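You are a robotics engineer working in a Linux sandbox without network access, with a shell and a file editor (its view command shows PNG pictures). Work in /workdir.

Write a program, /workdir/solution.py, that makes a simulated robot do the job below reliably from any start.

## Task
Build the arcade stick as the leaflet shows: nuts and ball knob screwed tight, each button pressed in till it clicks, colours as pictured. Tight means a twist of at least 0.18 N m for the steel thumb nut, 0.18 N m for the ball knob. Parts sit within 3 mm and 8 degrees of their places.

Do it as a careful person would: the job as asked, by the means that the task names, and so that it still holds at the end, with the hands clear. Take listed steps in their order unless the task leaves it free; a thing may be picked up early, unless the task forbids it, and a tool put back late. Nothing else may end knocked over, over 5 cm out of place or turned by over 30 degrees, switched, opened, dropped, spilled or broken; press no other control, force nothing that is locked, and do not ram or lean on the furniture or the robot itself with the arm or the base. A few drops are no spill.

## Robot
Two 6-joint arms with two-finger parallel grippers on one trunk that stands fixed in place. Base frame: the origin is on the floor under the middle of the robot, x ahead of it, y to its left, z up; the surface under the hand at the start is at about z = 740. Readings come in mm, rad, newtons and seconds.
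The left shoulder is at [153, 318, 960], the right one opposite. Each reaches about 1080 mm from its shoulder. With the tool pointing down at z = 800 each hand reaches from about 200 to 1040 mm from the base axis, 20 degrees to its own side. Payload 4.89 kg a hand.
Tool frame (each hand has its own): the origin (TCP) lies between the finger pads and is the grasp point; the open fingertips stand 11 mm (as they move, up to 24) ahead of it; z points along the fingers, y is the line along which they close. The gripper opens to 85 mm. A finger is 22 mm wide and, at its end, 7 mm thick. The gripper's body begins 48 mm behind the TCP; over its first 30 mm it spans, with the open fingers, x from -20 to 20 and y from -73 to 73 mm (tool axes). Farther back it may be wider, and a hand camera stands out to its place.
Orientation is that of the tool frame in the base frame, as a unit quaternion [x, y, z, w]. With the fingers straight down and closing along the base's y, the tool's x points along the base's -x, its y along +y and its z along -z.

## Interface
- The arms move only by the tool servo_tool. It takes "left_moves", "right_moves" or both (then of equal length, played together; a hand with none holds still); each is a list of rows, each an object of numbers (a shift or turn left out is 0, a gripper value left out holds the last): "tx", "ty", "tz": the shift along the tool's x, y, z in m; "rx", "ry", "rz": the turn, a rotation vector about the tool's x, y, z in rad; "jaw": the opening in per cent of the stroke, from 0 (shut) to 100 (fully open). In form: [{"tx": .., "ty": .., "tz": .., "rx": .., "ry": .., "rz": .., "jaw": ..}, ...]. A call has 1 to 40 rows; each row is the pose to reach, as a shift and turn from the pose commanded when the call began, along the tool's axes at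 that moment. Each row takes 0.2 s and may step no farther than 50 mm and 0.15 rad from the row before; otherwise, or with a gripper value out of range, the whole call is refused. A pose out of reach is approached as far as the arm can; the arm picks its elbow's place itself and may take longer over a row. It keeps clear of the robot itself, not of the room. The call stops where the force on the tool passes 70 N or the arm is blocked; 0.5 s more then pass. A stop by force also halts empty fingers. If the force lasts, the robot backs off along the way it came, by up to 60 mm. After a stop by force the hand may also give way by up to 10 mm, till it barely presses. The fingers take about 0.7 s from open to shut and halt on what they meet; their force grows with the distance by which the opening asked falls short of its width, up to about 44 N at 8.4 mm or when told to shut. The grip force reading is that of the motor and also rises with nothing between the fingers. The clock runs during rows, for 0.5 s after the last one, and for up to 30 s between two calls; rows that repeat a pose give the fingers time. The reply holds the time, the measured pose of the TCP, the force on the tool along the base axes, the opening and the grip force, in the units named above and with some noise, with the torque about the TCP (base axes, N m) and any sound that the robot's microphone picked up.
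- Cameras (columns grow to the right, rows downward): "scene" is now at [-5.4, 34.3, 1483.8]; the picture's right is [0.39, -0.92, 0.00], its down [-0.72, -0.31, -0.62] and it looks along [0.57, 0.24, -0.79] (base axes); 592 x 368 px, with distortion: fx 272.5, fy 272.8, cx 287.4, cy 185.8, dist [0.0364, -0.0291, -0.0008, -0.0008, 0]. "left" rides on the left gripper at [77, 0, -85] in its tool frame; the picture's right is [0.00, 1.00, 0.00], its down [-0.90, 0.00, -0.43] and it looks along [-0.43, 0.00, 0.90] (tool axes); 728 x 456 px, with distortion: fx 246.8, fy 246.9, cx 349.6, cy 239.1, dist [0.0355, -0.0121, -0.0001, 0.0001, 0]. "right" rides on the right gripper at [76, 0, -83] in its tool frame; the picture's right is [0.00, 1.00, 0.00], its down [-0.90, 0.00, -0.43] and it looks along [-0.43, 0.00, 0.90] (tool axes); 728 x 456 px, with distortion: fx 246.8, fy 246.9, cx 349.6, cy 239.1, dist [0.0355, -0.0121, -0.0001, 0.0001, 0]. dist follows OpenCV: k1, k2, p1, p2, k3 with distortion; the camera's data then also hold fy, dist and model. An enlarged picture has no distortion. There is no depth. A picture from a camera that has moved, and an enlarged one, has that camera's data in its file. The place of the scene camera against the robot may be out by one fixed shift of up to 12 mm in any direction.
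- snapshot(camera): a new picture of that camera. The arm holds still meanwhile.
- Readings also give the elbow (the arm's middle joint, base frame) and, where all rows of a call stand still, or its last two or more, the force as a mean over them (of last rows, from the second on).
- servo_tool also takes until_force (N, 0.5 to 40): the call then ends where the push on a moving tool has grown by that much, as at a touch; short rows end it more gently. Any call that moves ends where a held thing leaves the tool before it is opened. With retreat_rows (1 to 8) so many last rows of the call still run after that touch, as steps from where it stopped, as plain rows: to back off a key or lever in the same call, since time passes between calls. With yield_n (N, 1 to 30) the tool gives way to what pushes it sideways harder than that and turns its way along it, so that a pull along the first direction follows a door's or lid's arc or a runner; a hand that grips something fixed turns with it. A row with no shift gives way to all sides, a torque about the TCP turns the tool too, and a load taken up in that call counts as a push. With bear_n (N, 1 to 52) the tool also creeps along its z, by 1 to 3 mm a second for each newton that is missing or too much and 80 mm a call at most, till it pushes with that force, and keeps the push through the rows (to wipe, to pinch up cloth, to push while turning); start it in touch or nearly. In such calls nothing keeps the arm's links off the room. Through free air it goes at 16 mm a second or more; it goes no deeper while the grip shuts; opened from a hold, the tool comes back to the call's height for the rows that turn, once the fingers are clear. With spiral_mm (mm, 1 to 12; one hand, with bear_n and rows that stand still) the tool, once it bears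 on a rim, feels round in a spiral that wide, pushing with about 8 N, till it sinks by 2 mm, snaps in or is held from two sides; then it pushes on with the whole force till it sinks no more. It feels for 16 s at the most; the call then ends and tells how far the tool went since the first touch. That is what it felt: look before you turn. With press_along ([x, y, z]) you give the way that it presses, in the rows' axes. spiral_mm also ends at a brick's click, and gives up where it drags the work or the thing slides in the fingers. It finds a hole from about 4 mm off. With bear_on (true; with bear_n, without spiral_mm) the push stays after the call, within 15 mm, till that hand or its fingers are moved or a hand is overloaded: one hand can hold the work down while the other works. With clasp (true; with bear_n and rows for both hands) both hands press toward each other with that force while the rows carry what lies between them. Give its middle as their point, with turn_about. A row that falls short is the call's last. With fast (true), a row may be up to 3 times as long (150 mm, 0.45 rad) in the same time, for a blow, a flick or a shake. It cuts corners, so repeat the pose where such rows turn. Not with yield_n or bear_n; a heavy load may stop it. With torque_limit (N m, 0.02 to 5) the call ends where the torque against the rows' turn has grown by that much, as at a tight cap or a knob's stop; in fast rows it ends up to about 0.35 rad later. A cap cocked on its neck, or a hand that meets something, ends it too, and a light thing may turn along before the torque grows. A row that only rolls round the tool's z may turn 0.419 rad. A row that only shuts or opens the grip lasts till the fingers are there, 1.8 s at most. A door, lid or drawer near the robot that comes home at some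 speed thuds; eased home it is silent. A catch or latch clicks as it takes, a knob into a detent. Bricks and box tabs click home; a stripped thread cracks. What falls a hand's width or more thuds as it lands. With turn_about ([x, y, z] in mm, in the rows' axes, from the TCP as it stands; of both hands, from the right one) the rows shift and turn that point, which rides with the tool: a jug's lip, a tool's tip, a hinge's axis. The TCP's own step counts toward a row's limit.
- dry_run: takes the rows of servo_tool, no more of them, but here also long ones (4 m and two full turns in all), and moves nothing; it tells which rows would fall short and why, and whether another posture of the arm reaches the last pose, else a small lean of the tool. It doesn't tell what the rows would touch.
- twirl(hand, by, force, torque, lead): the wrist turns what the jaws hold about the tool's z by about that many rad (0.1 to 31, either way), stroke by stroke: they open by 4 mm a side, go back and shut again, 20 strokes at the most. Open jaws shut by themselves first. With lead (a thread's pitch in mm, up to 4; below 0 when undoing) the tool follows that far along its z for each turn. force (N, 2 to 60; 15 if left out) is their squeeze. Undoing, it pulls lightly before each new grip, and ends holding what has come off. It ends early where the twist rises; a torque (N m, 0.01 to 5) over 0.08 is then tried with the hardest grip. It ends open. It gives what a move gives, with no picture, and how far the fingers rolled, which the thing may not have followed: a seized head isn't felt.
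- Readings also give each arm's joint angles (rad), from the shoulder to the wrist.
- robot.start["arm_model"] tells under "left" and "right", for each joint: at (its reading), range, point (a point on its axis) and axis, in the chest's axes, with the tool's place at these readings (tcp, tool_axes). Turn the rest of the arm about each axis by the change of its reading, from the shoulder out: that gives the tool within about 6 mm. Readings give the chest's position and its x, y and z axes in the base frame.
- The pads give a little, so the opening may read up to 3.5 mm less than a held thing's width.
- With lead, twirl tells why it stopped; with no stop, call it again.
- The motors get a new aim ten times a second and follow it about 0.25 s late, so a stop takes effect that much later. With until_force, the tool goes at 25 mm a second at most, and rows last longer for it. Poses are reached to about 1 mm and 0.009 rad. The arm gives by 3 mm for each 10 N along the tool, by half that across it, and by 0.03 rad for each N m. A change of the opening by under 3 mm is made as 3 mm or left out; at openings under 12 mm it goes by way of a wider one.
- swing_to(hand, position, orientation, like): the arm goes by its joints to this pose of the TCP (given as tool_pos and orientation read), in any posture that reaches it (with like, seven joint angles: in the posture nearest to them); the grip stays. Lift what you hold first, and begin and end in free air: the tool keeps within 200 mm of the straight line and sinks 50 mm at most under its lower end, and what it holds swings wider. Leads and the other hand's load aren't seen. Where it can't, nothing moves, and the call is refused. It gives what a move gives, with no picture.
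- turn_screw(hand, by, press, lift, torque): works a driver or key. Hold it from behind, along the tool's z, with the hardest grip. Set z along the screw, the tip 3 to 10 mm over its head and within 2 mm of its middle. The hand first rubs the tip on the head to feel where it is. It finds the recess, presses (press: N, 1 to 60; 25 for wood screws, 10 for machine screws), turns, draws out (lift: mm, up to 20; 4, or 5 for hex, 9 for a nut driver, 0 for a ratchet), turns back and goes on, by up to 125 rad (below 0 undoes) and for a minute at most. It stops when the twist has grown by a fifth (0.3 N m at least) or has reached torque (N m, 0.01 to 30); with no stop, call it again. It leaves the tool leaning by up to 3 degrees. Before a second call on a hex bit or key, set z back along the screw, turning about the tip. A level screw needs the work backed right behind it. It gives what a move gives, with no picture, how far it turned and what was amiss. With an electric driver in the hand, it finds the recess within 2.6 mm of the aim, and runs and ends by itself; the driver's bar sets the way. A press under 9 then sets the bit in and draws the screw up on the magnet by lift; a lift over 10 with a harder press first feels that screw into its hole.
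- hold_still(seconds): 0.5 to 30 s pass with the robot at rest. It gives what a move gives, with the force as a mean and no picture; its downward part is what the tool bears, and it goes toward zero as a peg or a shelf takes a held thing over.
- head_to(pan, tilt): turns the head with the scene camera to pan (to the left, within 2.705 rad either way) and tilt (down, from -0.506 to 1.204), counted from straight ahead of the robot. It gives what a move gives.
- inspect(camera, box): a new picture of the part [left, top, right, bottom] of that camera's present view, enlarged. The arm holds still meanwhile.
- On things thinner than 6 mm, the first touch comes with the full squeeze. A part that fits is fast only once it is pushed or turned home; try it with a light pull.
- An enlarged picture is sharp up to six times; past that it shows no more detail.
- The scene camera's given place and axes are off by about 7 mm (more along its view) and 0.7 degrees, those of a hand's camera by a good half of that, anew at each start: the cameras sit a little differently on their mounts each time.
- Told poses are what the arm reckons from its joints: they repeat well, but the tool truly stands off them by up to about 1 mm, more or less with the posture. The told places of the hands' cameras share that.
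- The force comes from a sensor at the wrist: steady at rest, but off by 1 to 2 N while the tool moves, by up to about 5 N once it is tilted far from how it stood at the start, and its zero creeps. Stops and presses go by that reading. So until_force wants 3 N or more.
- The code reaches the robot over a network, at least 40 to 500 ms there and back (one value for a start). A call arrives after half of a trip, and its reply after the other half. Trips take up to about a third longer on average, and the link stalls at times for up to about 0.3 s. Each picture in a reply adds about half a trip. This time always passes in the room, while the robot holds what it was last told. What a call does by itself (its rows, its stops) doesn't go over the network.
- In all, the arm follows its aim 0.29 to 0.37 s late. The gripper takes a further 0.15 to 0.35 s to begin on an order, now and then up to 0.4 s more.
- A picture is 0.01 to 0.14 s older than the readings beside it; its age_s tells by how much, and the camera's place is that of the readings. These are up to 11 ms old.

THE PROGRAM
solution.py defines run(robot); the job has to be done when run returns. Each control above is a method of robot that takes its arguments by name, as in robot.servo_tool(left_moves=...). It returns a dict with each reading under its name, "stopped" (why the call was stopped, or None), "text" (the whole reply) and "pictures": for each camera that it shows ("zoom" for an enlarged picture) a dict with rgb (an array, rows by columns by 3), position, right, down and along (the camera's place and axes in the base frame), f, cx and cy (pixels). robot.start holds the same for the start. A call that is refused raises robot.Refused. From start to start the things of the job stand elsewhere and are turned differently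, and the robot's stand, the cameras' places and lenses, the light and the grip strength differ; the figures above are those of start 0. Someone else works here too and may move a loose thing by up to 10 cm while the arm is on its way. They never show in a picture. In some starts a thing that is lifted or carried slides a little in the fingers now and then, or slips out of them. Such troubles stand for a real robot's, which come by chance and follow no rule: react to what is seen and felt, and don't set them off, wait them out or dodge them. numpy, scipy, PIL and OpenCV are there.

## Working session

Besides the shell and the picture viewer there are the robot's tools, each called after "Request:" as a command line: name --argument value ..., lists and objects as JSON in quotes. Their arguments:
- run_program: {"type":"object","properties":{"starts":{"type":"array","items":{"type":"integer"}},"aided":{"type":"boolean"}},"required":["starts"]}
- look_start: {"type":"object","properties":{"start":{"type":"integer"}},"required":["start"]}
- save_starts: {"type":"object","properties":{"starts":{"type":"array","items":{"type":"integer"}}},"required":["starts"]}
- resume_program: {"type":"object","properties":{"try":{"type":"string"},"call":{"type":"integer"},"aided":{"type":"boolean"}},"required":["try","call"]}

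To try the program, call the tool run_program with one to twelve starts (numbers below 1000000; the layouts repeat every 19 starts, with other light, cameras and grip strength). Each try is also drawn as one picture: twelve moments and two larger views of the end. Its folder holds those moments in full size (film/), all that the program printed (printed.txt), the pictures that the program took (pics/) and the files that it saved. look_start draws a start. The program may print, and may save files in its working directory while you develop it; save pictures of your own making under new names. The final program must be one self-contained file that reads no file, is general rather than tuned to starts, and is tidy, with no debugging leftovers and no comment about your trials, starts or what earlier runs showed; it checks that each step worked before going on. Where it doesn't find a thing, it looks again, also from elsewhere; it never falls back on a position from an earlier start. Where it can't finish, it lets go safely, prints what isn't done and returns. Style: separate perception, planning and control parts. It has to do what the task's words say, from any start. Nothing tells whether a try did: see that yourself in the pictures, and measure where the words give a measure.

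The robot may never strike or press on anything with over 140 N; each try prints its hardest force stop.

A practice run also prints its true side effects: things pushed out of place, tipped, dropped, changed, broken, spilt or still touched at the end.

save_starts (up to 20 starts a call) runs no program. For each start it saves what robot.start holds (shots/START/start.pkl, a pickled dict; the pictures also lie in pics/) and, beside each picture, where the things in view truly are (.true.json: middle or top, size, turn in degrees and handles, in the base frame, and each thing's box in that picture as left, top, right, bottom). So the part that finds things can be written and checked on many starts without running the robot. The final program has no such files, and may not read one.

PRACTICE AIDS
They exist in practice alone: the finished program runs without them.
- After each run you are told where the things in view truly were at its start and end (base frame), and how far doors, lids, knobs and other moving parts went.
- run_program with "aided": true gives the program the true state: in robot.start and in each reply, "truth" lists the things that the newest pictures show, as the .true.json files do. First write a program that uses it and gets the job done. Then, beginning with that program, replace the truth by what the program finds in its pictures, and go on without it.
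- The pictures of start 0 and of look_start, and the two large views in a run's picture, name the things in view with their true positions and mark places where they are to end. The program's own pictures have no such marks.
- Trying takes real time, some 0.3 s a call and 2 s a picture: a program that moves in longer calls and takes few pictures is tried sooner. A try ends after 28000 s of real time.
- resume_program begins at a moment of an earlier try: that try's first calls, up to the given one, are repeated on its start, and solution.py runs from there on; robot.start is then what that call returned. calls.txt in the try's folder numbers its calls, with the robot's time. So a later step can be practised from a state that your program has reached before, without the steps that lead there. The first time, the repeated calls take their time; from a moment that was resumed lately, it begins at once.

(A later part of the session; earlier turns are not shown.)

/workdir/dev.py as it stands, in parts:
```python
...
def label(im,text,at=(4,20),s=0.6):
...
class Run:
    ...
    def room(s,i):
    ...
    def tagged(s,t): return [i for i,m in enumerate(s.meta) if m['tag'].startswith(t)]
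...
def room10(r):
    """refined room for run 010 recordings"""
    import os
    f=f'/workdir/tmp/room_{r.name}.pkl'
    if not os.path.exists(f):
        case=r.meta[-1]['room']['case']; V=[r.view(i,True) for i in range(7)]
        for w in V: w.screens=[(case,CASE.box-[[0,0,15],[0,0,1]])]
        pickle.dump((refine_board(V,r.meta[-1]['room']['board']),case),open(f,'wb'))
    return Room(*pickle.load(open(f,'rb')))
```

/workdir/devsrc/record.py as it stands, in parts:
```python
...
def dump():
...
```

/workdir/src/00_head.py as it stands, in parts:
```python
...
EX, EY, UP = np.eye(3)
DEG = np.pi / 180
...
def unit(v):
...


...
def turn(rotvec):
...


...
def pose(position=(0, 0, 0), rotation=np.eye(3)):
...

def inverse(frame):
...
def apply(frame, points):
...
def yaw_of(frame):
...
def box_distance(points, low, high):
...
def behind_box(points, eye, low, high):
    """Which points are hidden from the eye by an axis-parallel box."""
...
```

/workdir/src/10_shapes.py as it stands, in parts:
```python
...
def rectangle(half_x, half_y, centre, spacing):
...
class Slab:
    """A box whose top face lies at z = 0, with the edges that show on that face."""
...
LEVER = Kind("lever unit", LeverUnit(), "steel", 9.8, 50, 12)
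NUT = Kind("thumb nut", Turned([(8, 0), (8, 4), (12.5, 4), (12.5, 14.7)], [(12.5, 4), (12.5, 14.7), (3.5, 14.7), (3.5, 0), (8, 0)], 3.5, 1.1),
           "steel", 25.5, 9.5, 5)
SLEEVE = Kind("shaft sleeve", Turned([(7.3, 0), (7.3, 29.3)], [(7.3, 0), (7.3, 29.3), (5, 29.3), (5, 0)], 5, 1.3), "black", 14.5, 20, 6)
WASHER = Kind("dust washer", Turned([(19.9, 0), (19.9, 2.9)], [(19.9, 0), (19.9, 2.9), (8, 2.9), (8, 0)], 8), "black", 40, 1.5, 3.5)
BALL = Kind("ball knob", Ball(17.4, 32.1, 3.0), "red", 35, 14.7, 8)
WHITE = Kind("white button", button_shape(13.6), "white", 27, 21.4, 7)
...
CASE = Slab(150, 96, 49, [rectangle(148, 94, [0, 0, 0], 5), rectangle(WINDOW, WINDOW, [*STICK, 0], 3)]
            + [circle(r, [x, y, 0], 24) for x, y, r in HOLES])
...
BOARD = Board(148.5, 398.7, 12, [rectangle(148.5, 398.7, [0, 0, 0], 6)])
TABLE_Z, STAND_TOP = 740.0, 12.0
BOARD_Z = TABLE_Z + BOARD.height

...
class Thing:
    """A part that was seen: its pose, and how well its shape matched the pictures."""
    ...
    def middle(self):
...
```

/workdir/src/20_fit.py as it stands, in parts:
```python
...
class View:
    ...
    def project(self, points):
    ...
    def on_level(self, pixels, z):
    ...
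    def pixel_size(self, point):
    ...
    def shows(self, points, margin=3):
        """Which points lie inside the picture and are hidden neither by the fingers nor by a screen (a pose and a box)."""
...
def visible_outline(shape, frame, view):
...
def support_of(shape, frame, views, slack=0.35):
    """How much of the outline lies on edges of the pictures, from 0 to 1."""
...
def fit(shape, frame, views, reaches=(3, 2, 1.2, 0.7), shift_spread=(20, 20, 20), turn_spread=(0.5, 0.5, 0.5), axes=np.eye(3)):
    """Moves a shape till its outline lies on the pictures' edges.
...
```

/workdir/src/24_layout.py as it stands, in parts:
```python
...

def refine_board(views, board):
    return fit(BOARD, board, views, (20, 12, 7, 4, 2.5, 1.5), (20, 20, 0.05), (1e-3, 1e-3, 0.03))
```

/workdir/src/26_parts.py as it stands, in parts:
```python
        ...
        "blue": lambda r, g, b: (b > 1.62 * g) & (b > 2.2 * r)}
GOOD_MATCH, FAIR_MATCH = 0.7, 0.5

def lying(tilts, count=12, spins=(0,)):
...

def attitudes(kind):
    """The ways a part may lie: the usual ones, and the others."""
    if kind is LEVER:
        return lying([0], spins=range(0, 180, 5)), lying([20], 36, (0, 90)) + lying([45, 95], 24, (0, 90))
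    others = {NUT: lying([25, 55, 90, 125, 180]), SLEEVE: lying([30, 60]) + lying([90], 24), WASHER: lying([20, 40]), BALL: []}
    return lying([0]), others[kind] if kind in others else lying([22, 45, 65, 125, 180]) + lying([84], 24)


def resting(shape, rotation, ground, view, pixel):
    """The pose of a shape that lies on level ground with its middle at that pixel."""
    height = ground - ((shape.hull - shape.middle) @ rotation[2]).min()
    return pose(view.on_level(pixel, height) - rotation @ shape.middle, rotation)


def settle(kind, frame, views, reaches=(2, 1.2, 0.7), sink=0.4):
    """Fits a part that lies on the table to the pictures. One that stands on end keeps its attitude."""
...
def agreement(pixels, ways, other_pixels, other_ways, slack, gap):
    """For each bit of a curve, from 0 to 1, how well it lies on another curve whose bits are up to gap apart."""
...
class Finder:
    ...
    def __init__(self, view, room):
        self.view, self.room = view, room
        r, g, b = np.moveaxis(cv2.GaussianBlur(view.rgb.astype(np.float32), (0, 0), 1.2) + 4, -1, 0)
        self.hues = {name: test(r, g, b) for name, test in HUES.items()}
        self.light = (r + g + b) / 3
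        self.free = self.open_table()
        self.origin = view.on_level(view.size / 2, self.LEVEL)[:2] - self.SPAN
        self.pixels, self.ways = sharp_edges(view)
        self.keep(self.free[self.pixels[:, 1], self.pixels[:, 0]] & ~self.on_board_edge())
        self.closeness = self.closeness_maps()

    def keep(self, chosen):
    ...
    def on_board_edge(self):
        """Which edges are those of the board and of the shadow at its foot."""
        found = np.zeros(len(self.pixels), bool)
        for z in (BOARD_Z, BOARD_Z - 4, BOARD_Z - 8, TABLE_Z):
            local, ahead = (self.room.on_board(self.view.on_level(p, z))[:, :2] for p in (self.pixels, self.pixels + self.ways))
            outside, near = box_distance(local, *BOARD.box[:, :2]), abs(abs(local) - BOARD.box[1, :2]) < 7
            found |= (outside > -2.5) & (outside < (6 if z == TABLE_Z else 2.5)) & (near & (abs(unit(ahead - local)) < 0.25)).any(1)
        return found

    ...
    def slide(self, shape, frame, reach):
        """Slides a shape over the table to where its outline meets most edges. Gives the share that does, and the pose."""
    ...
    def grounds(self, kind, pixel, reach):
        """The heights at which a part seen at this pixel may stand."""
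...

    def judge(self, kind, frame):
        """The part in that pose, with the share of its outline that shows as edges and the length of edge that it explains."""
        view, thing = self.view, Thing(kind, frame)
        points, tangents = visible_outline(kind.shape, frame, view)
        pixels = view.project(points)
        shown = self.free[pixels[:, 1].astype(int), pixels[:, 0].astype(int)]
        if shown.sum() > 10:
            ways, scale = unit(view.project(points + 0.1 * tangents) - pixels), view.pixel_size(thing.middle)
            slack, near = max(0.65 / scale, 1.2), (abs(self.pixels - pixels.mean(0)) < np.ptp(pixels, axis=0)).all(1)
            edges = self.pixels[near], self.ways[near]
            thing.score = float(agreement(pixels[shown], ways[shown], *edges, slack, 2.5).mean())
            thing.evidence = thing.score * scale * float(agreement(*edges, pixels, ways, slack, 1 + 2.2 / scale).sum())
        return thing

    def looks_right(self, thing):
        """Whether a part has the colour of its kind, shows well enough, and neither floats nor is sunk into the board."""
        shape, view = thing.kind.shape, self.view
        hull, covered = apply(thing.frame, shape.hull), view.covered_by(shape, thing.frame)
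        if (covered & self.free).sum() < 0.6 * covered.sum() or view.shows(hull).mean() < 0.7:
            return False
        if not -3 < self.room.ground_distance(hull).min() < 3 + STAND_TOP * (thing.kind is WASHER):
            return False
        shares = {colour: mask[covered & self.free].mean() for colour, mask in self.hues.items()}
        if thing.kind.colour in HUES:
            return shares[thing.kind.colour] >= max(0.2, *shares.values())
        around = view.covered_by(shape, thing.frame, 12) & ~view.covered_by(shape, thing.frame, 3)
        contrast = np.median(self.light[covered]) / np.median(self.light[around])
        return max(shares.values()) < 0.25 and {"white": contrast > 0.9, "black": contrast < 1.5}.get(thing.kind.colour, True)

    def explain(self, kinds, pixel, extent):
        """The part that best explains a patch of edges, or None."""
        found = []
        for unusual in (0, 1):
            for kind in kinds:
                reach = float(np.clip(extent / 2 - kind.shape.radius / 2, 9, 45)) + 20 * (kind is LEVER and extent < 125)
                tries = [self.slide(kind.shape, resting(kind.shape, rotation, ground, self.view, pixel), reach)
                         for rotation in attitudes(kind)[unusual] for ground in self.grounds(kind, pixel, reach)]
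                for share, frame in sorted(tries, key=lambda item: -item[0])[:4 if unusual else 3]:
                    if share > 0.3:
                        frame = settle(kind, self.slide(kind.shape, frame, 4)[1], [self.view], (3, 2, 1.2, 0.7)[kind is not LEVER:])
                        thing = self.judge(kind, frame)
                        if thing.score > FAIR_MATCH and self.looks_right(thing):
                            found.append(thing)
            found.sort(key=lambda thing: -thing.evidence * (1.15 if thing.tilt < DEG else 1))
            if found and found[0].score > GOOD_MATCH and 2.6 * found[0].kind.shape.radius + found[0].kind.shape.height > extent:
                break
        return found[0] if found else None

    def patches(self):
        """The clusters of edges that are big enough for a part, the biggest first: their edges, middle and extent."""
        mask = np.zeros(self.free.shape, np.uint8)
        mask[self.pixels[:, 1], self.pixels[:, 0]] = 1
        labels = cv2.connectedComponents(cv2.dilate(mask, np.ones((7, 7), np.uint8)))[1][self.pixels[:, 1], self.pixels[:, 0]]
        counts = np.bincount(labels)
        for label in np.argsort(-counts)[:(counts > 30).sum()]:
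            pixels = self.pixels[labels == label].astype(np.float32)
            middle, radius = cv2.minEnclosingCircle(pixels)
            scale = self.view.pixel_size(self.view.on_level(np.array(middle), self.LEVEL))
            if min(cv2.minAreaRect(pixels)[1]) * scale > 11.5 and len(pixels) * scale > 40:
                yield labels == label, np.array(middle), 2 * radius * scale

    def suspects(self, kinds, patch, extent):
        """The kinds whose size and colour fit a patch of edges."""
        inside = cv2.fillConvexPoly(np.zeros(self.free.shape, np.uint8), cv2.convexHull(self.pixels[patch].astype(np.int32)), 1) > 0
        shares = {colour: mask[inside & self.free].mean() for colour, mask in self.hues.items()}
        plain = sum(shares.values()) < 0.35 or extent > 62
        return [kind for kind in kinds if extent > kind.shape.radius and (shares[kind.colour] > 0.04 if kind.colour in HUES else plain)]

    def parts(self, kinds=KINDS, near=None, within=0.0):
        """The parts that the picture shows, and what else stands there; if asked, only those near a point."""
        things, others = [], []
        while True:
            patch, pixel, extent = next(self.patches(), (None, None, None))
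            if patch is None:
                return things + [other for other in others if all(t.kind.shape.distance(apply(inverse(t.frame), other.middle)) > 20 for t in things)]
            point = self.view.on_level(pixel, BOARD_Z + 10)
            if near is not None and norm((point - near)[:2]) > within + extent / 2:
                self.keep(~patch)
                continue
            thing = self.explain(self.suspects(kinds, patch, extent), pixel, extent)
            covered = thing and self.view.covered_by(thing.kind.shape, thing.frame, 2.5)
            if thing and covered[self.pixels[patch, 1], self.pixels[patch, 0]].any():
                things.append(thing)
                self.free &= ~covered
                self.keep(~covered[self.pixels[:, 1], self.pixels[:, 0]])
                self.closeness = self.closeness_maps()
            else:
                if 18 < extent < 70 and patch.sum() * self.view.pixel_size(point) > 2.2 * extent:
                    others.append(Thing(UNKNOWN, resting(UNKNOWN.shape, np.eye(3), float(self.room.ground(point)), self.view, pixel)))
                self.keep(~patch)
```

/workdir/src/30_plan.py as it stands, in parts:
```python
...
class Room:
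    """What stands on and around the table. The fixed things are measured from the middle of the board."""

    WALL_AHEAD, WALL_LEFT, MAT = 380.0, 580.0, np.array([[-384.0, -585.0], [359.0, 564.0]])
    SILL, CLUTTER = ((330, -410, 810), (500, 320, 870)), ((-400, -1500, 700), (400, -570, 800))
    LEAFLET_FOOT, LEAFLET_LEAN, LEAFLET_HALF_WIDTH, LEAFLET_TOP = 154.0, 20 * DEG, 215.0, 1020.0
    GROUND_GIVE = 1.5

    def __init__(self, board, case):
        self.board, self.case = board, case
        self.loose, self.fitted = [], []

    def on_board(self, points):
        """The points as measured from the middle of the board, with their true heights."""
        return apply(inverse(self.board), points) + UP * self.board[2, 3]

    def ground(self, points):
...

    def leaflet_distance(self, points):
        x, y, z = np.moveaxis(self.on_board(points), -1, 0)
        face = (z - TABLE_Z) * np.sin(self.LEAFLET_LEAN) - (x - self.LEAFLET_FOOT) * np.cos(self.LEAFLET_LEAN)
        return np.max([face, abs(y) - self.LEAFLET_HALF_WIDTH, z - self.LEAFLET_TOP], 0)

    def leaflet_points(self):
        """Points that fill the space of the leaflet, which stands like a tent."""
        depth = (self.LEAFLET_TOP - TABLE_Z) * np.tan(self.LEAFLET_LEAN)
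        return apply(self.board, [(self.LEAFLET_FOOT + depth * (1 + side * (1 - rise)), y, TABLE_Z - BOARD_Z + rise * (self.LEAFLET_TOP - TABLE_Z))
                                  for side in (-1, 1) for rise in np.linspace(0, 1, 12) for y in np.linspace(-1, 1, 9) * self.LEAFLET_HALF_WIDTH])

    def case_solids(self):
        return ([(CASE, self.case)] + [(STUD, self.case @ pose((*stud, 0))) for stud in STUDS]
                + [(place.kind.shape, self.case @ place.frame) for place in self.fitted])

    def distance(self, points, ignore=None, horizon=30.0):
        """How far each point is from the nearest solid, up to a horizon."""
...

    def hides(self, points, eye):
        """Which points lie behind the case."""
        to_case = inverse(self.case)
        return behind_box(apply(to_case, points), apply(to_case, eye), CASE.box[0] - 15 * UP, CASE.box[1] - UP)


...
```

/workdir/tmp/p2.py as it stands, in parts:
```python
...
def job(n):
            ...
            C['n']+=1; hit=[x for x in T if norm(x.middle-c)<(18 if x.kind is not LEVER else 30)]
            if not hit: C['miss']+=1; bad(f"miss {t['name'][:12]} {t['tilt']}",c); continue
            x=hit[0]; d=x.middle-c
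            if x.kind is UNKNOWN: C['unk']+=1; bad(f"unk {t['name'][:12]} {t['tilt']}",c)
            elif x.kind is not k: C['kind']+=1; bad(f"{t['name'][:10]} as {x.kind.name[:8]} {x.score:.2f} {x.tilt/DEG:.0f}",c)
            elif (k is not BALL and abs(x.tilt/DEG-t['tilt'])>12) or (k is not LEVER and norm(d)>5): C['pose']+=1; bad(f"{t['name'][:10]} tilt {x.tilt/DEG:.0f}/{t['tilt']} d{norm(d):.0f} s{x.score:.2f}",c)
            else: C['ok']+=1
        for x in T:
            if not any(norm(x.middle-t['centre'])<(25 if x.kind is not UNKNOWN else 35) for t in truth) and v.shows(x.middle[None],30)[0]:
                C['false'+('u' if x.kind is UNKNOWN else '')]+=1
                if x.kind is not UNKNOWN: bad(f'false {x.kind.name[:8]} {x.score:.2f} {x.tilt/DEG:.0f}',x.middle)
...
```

View /workdir/tmp/a.png

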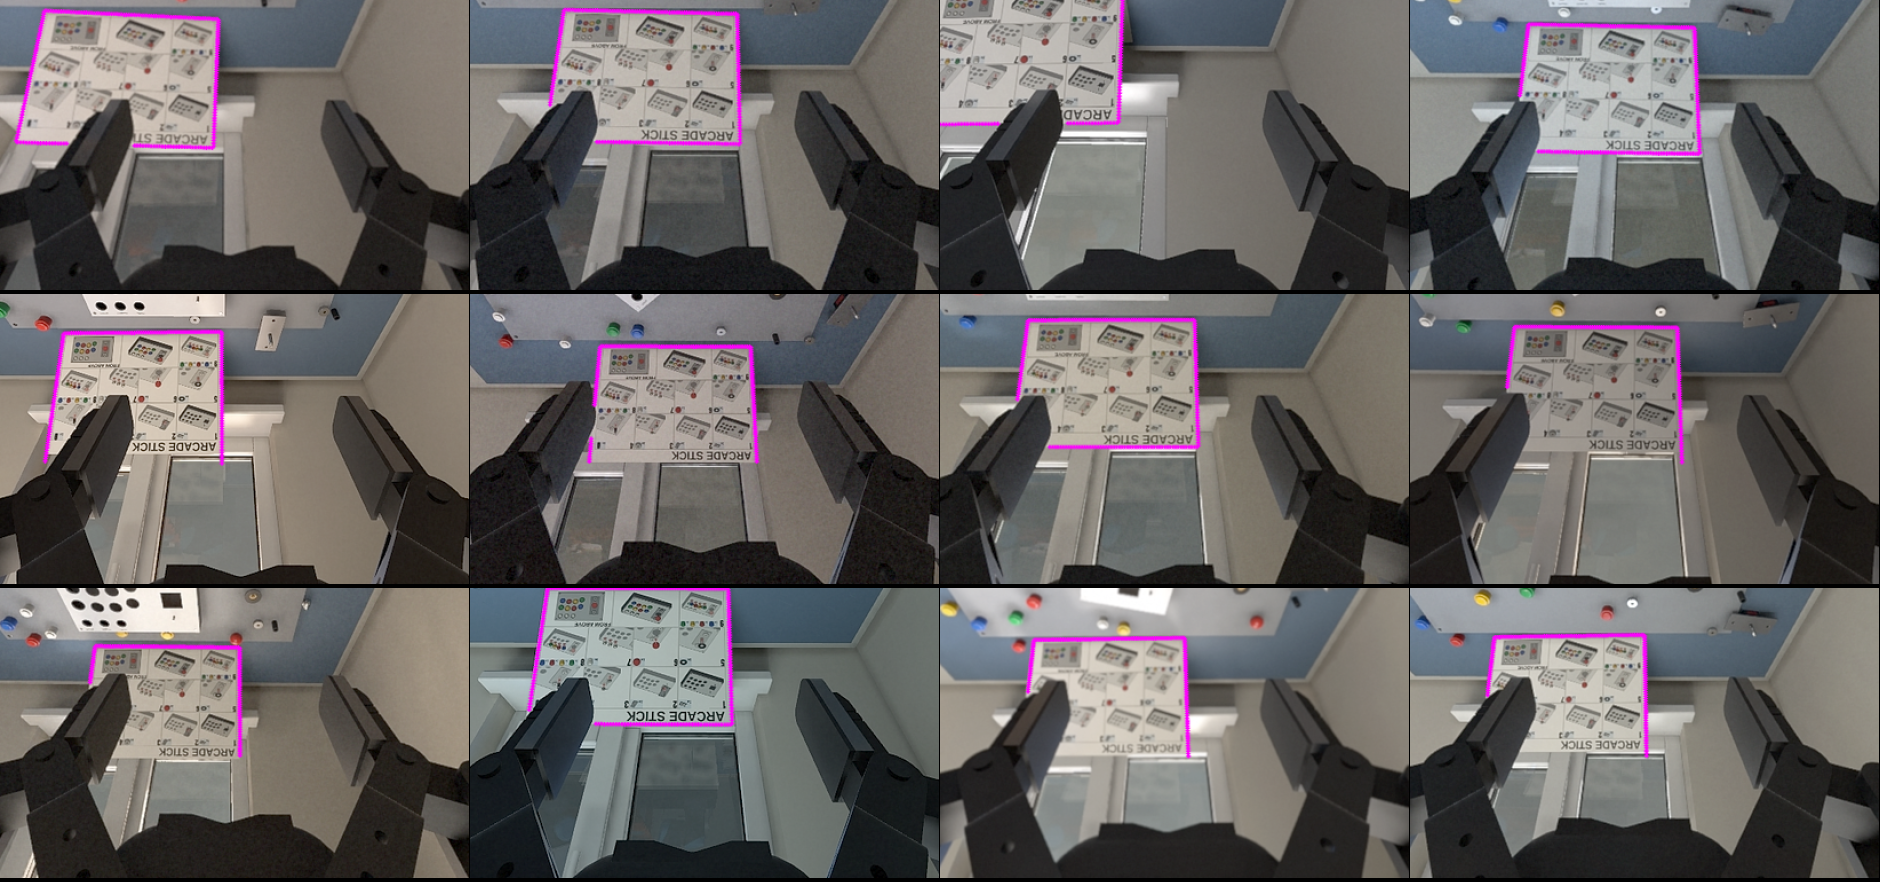

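```bash
cd /workdir && python3 - <<'E'
def sub(p,a,b,n=1):
    s=open(p).read(); assert a in s,(p,a); open(p,'w').write(s.replace(a,b))
sub('src/10_shapes.py',"TABLE_Z, STAND_TOP = 740.0, 12.0\n","""SHEET = Slab(150, 210, 1, [rectangle(150, 210, [0, 0, 0], 6)])
SHEET_ON_FOOT = pose(rotation=turn(-60 * DEG * EY)) @ pose(SHEET.box[1, 0] * EX)
TABLE_Z, STAND_TOP = 740.0, 12.0
""")
sub('src/24_layout.py',"def refine_board(views, board):",'''def find_leaflet(views, expected):
    """The pose of the foot of the leaflet, which leans behind the board, or None."""
    sheets = [fit(SHEET, expected @ pose(EY * y) @ SHEET_ON_FOOT, views, (14, 9, 6, 4, 2.5), (15, 15, 0.05), (1e-3, 1e-3, 0.05))
              for y in range(-105, 106, 15)]
    supports = [support_of(SHEET, sheet, views, 0.7) for sheet in sheets]
    return sheets[np.argmax(supports)] @ inverse(SHEET_ON_FOOT) if max(supports) > 0.55 else None


def refine_board(views, board):''')
s=open('src/30_plan.py').read()
a=s.index("    LEAFLET_FOOT, LEAFLET_LEAN"); b=s.index("    def on_board")
s=s[:a]+'''    LEAFLET_FOOT, LEAFLET_DEPTH, LEAFLET_TOP = (172.0, 0, -7.5), 165.0, 262.0
    GROUND_GIVE = 1.5

    def __init__(self, board, case):
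        self.board, self.case = board, case
        self.leaflet, self.leaflet_doubt = board @ pose(self.LEAFLET_FOOT), np.array([25.0, 100.0])
        self.loose, self.fitted = [], []

'''+s[b:]
a=s.index("    def leaflet_distance"); b=s.index("    def case_solids")
s=s[:a]+'''    def leaflet_distance(self, points):
        x, y, z = np.moveaxis(apply(inverse(self.leaflet), points), -1, 0)
        face = (x + self.leaflet_doubt[0]) * SHEET_ON_FOOT[0, 2] + z * SHEET_ON_FOOT[2, 2]
        return np.max([face, abs(y) - SHEET.box[1, 1] - self.leaflet_doubt[1], z - self.LEAFLET_TOP], 0)

    def leaflet_points(self):
        """Points that fill the space of the leaflet and its prop."""
        slope = SHEET_ON_FOOT[0, 0] / SHEET_ON_FOOT[2, 0]
        return apply(self.leaflet, [(x, y, z) for z in np.linspace(-5, self.LEAFLET_TOP, 12) for x in (slope * z, self.LEAFLET_DEPTH)
                                    for y in np.linspace(-1, 1, 9) * SHEET.box[1, 1]])

'''+s[b:]
s=s.replace('''    def hides(self, points, eye):
        """Which points lie behind the case."""
        to_case = inverse(self.case)
        return behind_box(apply(to_case, points), apply(to_case, eye), CASE.box[0] - 15 * UP, CASE.box[1] - UP)
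''','''    def screen(self):
        """The case as something that blocks the view."""
        return self.case, CASE.box - [15 * UP, UP]

    def hides(self, points, eye):
        frame, box = self.screen()
        return behind_box(apply(inverse(frame), points), apply(inverse(frame), eye), *box)
''')
open('src/30_plan.py','w').write(s)

p='src/26_parts.py'; s=open(p).read()
a=s.index("def attitudes"); b=s.index("def resting")
s=s[:a]+'''def stable_tilts(kind):
    """The tilts in degrees at which a part rests on level ground."""
    return {LEVER: (0, 36, 95), NUT: (0, 90, 180), SLEEVE: (0, 90), WASHER: (0,), BALL: (0,)}.get(kind, (0, 84, 180))


def attitudes(kind):
    """The ways a part may lie: the usual ones, and the others."""
    if kind is LEVER:
        return lying([0], spins=range(0, 180, 5)), lying([20, 36], 36, (0, 90)) + lying([95], 24, (0, 90))
    leaning = {NUT: [25, 55, 125], SLEEVE: [30, 60], WASHER: [20, 40], BALL: []}.get(kind, [22, 45, 65, 125])
    return lying([0]), lying(stable_tilts(kind)[1:], 24) + lying(leaning)


'''+s[b:]
s=s.replace('''        self.keep(self.free[self.pixels[:, 1], self.pixels[:, 0]] & ~self.on_board_edge())
''','''        self.keep(self.free[self.pixels[:, 1], self.pixels[:, 0]])
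        known = self.on_board_edge()
        self.background = self.pixels[known], self.ways[known]
        self.keep(~known)
''')
s=s.replace('''        found = np.zeros(len(self.pixels), bool)
        for z in (BOARD_Z, BOARD_Z - 4, BOARD_Z - 8, TABLE_Z):
            local, ahead = (self.room.on_board(self.view.on_level(p, z))[:, :2] for p in (self.pixels, self.pixels + self.ways))
''','''        found = np.zeros(len(self.pixels), bool)
        to_board = inverse(fit(BOARD, self.room.board, [self.view], (5, 3), (2, 2, 0.05), (1e-3, 1e-3, 0.004)))
        for z in (BOARD_Z, BOARD_Z - 4, BOARD_Z - 8, TABLE_Z):
            local, ahead = (apply(to_board, self.view.on_level(p, z))[:, :2] for p in (self.pixels, self.pixels + self.ways))
''')
s=s.replace("(abs(unit(ahead - local)) < 0.25)","(abs(unit(ahead - local)) < 0.3)")
a=s.index("    def judge"); b=s.index("    def looks_right")
s=s[:a]+'''    def judge(self, kind, frame):
        """The part in that pose, with the share of its outline that shows as edges and the length of edge that it explains."""
        view, thing = self.view, Thing(kind, frame)
        points, tangents = visible_outline(kind.shape, frame, view)
        pixels, scale = view.project(points), view.pixel_size(thing.middle)
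        ways, slack = unit(view.project(points + 0.1 * tangents) - pixels), max(0.65 / scale, 1.2)
        shown = self.free[pixels[:, 1].astype(int), pixels[:, 0].astype(int)] & (agreement(pixels, ways, *self.background, 2, 2.5) < 0.5)
        if shown.sum() > max(10, 0.5 * len(points)):
            near = (abs(self.pixels - pixels.mean(0)) < np.ptp(pixels, axis=0)).all(1)
            edges = self.pixels[near], self.ways[near]
            thing.score = float(agreement(pixels[shown], ways[shown], *edges, slack, 2.5).mean())
            thing.evidence = thing.score * scale * float(agreement(*edges, pixels, ways, slack, 1 + 2.2 / scale).sum())
        return thing

    def likelihood(self, thing):
        """A weight for the way a part lies: it leans only where there is something to lean on."""
        if thing.tilt < DEG:
            return 1.0
        if min(abs(thing.tilt / DEG - tilt) for tilt in stable_tilts(thing.kind)) < 8:
            return 0.85
        step = abs(box_distance(self.room.on_board(thing.middle)[:2], *BOARD.box[:, :2]))
        return 0.75 if min(step, CASE.distance(apply(inverse(self.room.case), thing.middle))) < thing.kind.shape.radius + 8 else 0.55

'''+s[b:]
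a=s.index("    def explain"); b=s.index("    def patches")
s=s[:a]+'''    def explain(self, kinds, pixel, extent, length):
        """The part that best explains a patch of edges with this middle, extent and length, or None."""
        found = []
        for unusual in (0, 1):
            for kind in kinds:
                if kind is LEVER and unusual and extent < 70:
                    continue
                reach = float(np.clip(abs(extent / 2 - kind.shape.radius) + kind.shape.radius / 4 + 6, 10, 70))
                tries = [self.slide(kind.shape, resting(kind.shape, rotation, ground, self.view, pixel), reach)
                         for rotation in attitudes(kind)[unusual] for ground in self.grounds(kind, pixel, reach)]
                for share, frame in sorted(tries, key=lambda item: -item[0])[:6 if unusual else 3]:
                    if share > 0.28:
                        frame = settle(kind, self.slide(kind.shape, frame, 4)[1], [self.view], (3, 2, 1.2, 0.7)[kind is not LEVER:])
                        thing = self.judge(kind, frame)
                        thing.evidence *= self.likelihood(thing)
                        if thing.score > FAIR_MATCH and thing.evidence > 2.2 * kind.shape.radius and self.looks_right(thing):
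                            found.append(thing)
            found.sort(key=lambda thing: -thing.evidence)
            if found and found[0].score > GOOD_MATCH and found[0].evidence > 0.55 * length:
                break
        return found[0] if found else None

'''+s[b:]
s=s.replace("return [kind for kind in kinds if extent > kind.shape.radius and (shares","return [kind for kind in kinds if extent > min(kind.shape.radius, 20) and (shares")
s=s.replace('''            thing = self.explain(self.suspects(kinds, patch, extent), pixel, extent)
''','''            length = patch.sum() * self.view.pixel_size(point)
            thing = self.explain(self.suspects(kinds, patch, extent), pixel, extent, length)
''').replace("patch.sum() * self.view.pixel_size(point) > 2.2 * extent","length > 2.2 * extent")
s=s.replace("GOOD_MATCH, FAIR_MATCH = 0.7, 0.5","GOOD_MATCH, FAIR_MATCH = 0.75, 0.45")
open(p,'w').write(s)

p='dev.py'; s=open(p).read()
s=s.replace('''        pickle.dump((refine_board(V,r.meta[-1]['room']['board']),case),open(f,'wb'))
    return Room(*pickle.load(open(f,'rb')))''','''        b=refine_board(V,r.meta[-1]['room']['board']); l=find_leaflet([V[0],r.view(7,True)],Room(b,case).leaflet); print(r.name,Room(b,case).on_board(l[:3,3]),yaw_of(l)/DEG)
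        pickle.dump((b,case,l),open(f,'wb'))
    b,case,l=pickle.load(open(f,'rb')); room=Room(b,case); room.leaflet=l; room.leaflet_doubt=np.array([2.,2.]); return room''')
open(p,'w').write(s)
s=open('tmp/p2.py').read()
s=s.replace("and v.shows(x.middle[None],30)[0]:","and v.shows(x.middle[None],30)[0] and not (x.kind is WHITE and x.score>0.54 and len(m['truth'])==16):")
open('tmp/p2.py','w').write(s)
E
rm tmp/room_*; time python3 tmp/p2.py look
```

```text
010_start2 [164.32   1.26 744.49] -1.4519223960953902
010_start5 [166.07 -22.95 744.49] 1.8740374002340048
010_start10 [178.49  37.76 744.5 ] 0.1474657503187523
010_start11 [168.92   5.58 744.45] 0.5799252263533342
010_start15 [177.88  -7.28 744.48] -0.36944449997795187
010_start17 [167.34 -45.93 744.53] 1.105908812401881
010_start0 [179.3    8.74 744.49] -2.955450947537664
010_start7 [167.07 -25.88 744.51] -0.8329889368894654
010_start8 [170.74 -71.71 744.5 ] 0.7608622790839876
010_start12 [176.4   12.96 744.47] 0.2586499841911992
010_start13 [180.64  42.79 744.48] 0.08700824234235621
010_start16 [166.45 -53.59 744.5 ] 0.5565516212566066
{'time': 101, 'views': 287, 'n': 248, 'ok': 247, 'false': 1, 'miss': 1}
real	0m58.504s
user	1m51.263s
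sys	0m1.971s
```

View /workdir/tmp/a.png

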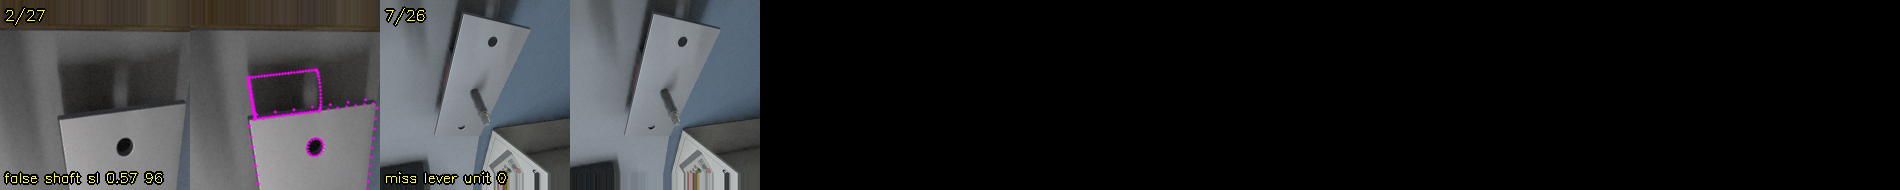

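```bash
cd /workdir
time python3 tmp/p2.py survey
```

```text
{'time': 91, 'views': 96, 'n': 254, 'ok': 238, 'unk': 3, 'false': 6, 'kind': 3, 'pose': 8, 'miss': 2, 'falseu': 1}
real	0m49.147s
user	1m31.273s
sys	0m0.770s
```

View /workdir/tmp/a.png

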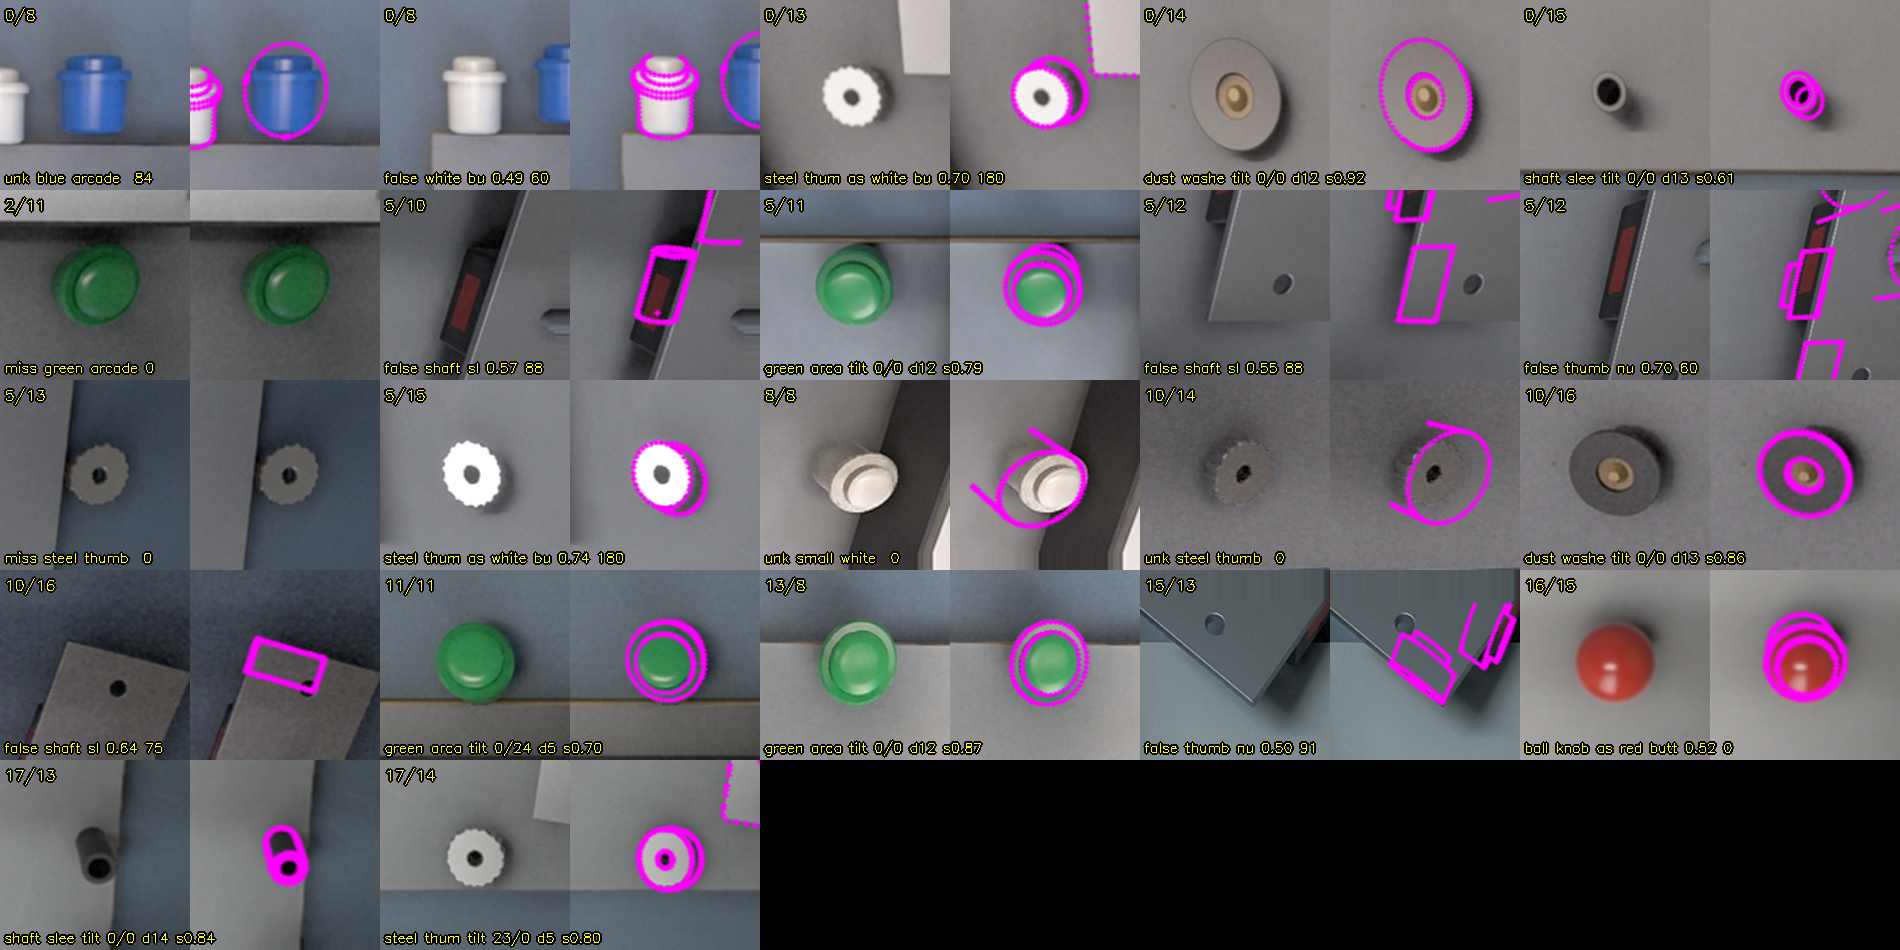

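```bash
cd /workdir && cat > tmp/v1.py <<'E'
import os,sys; sys.path.insert(0,'/workdir')
from dev import *
ims=[]
for n in (8,11,17,0):
    r=Run(f'010_start{n}')
    for i in r.tagged('look ball'):
        if r.meta[i]['f']>600:
            v=r.view(i); t=[t for t in v.meta['truth'] if 'ball' in t['name']][0]; p=v.project(np.array(t['centre'],float)); k=int(22/v.pixel_size(np.array(t['centre'],float)))
            ims.append(label(cv2.resize(cv2.getRectSubPix(v.rgb,(2*k,2*k),tuple(map(float,p))),(300,300)),f"{n}/{i} {t['tilt']} z{t['centre'][2]}"))
cv2.imwrite('tmp/a.png',np.vstack([np.hstack(ims[i:i+6]) for i in range(0,len(ims),6)])[...,::-1])
E
python3 tmp/v1.py
```

```text
(no output)
```

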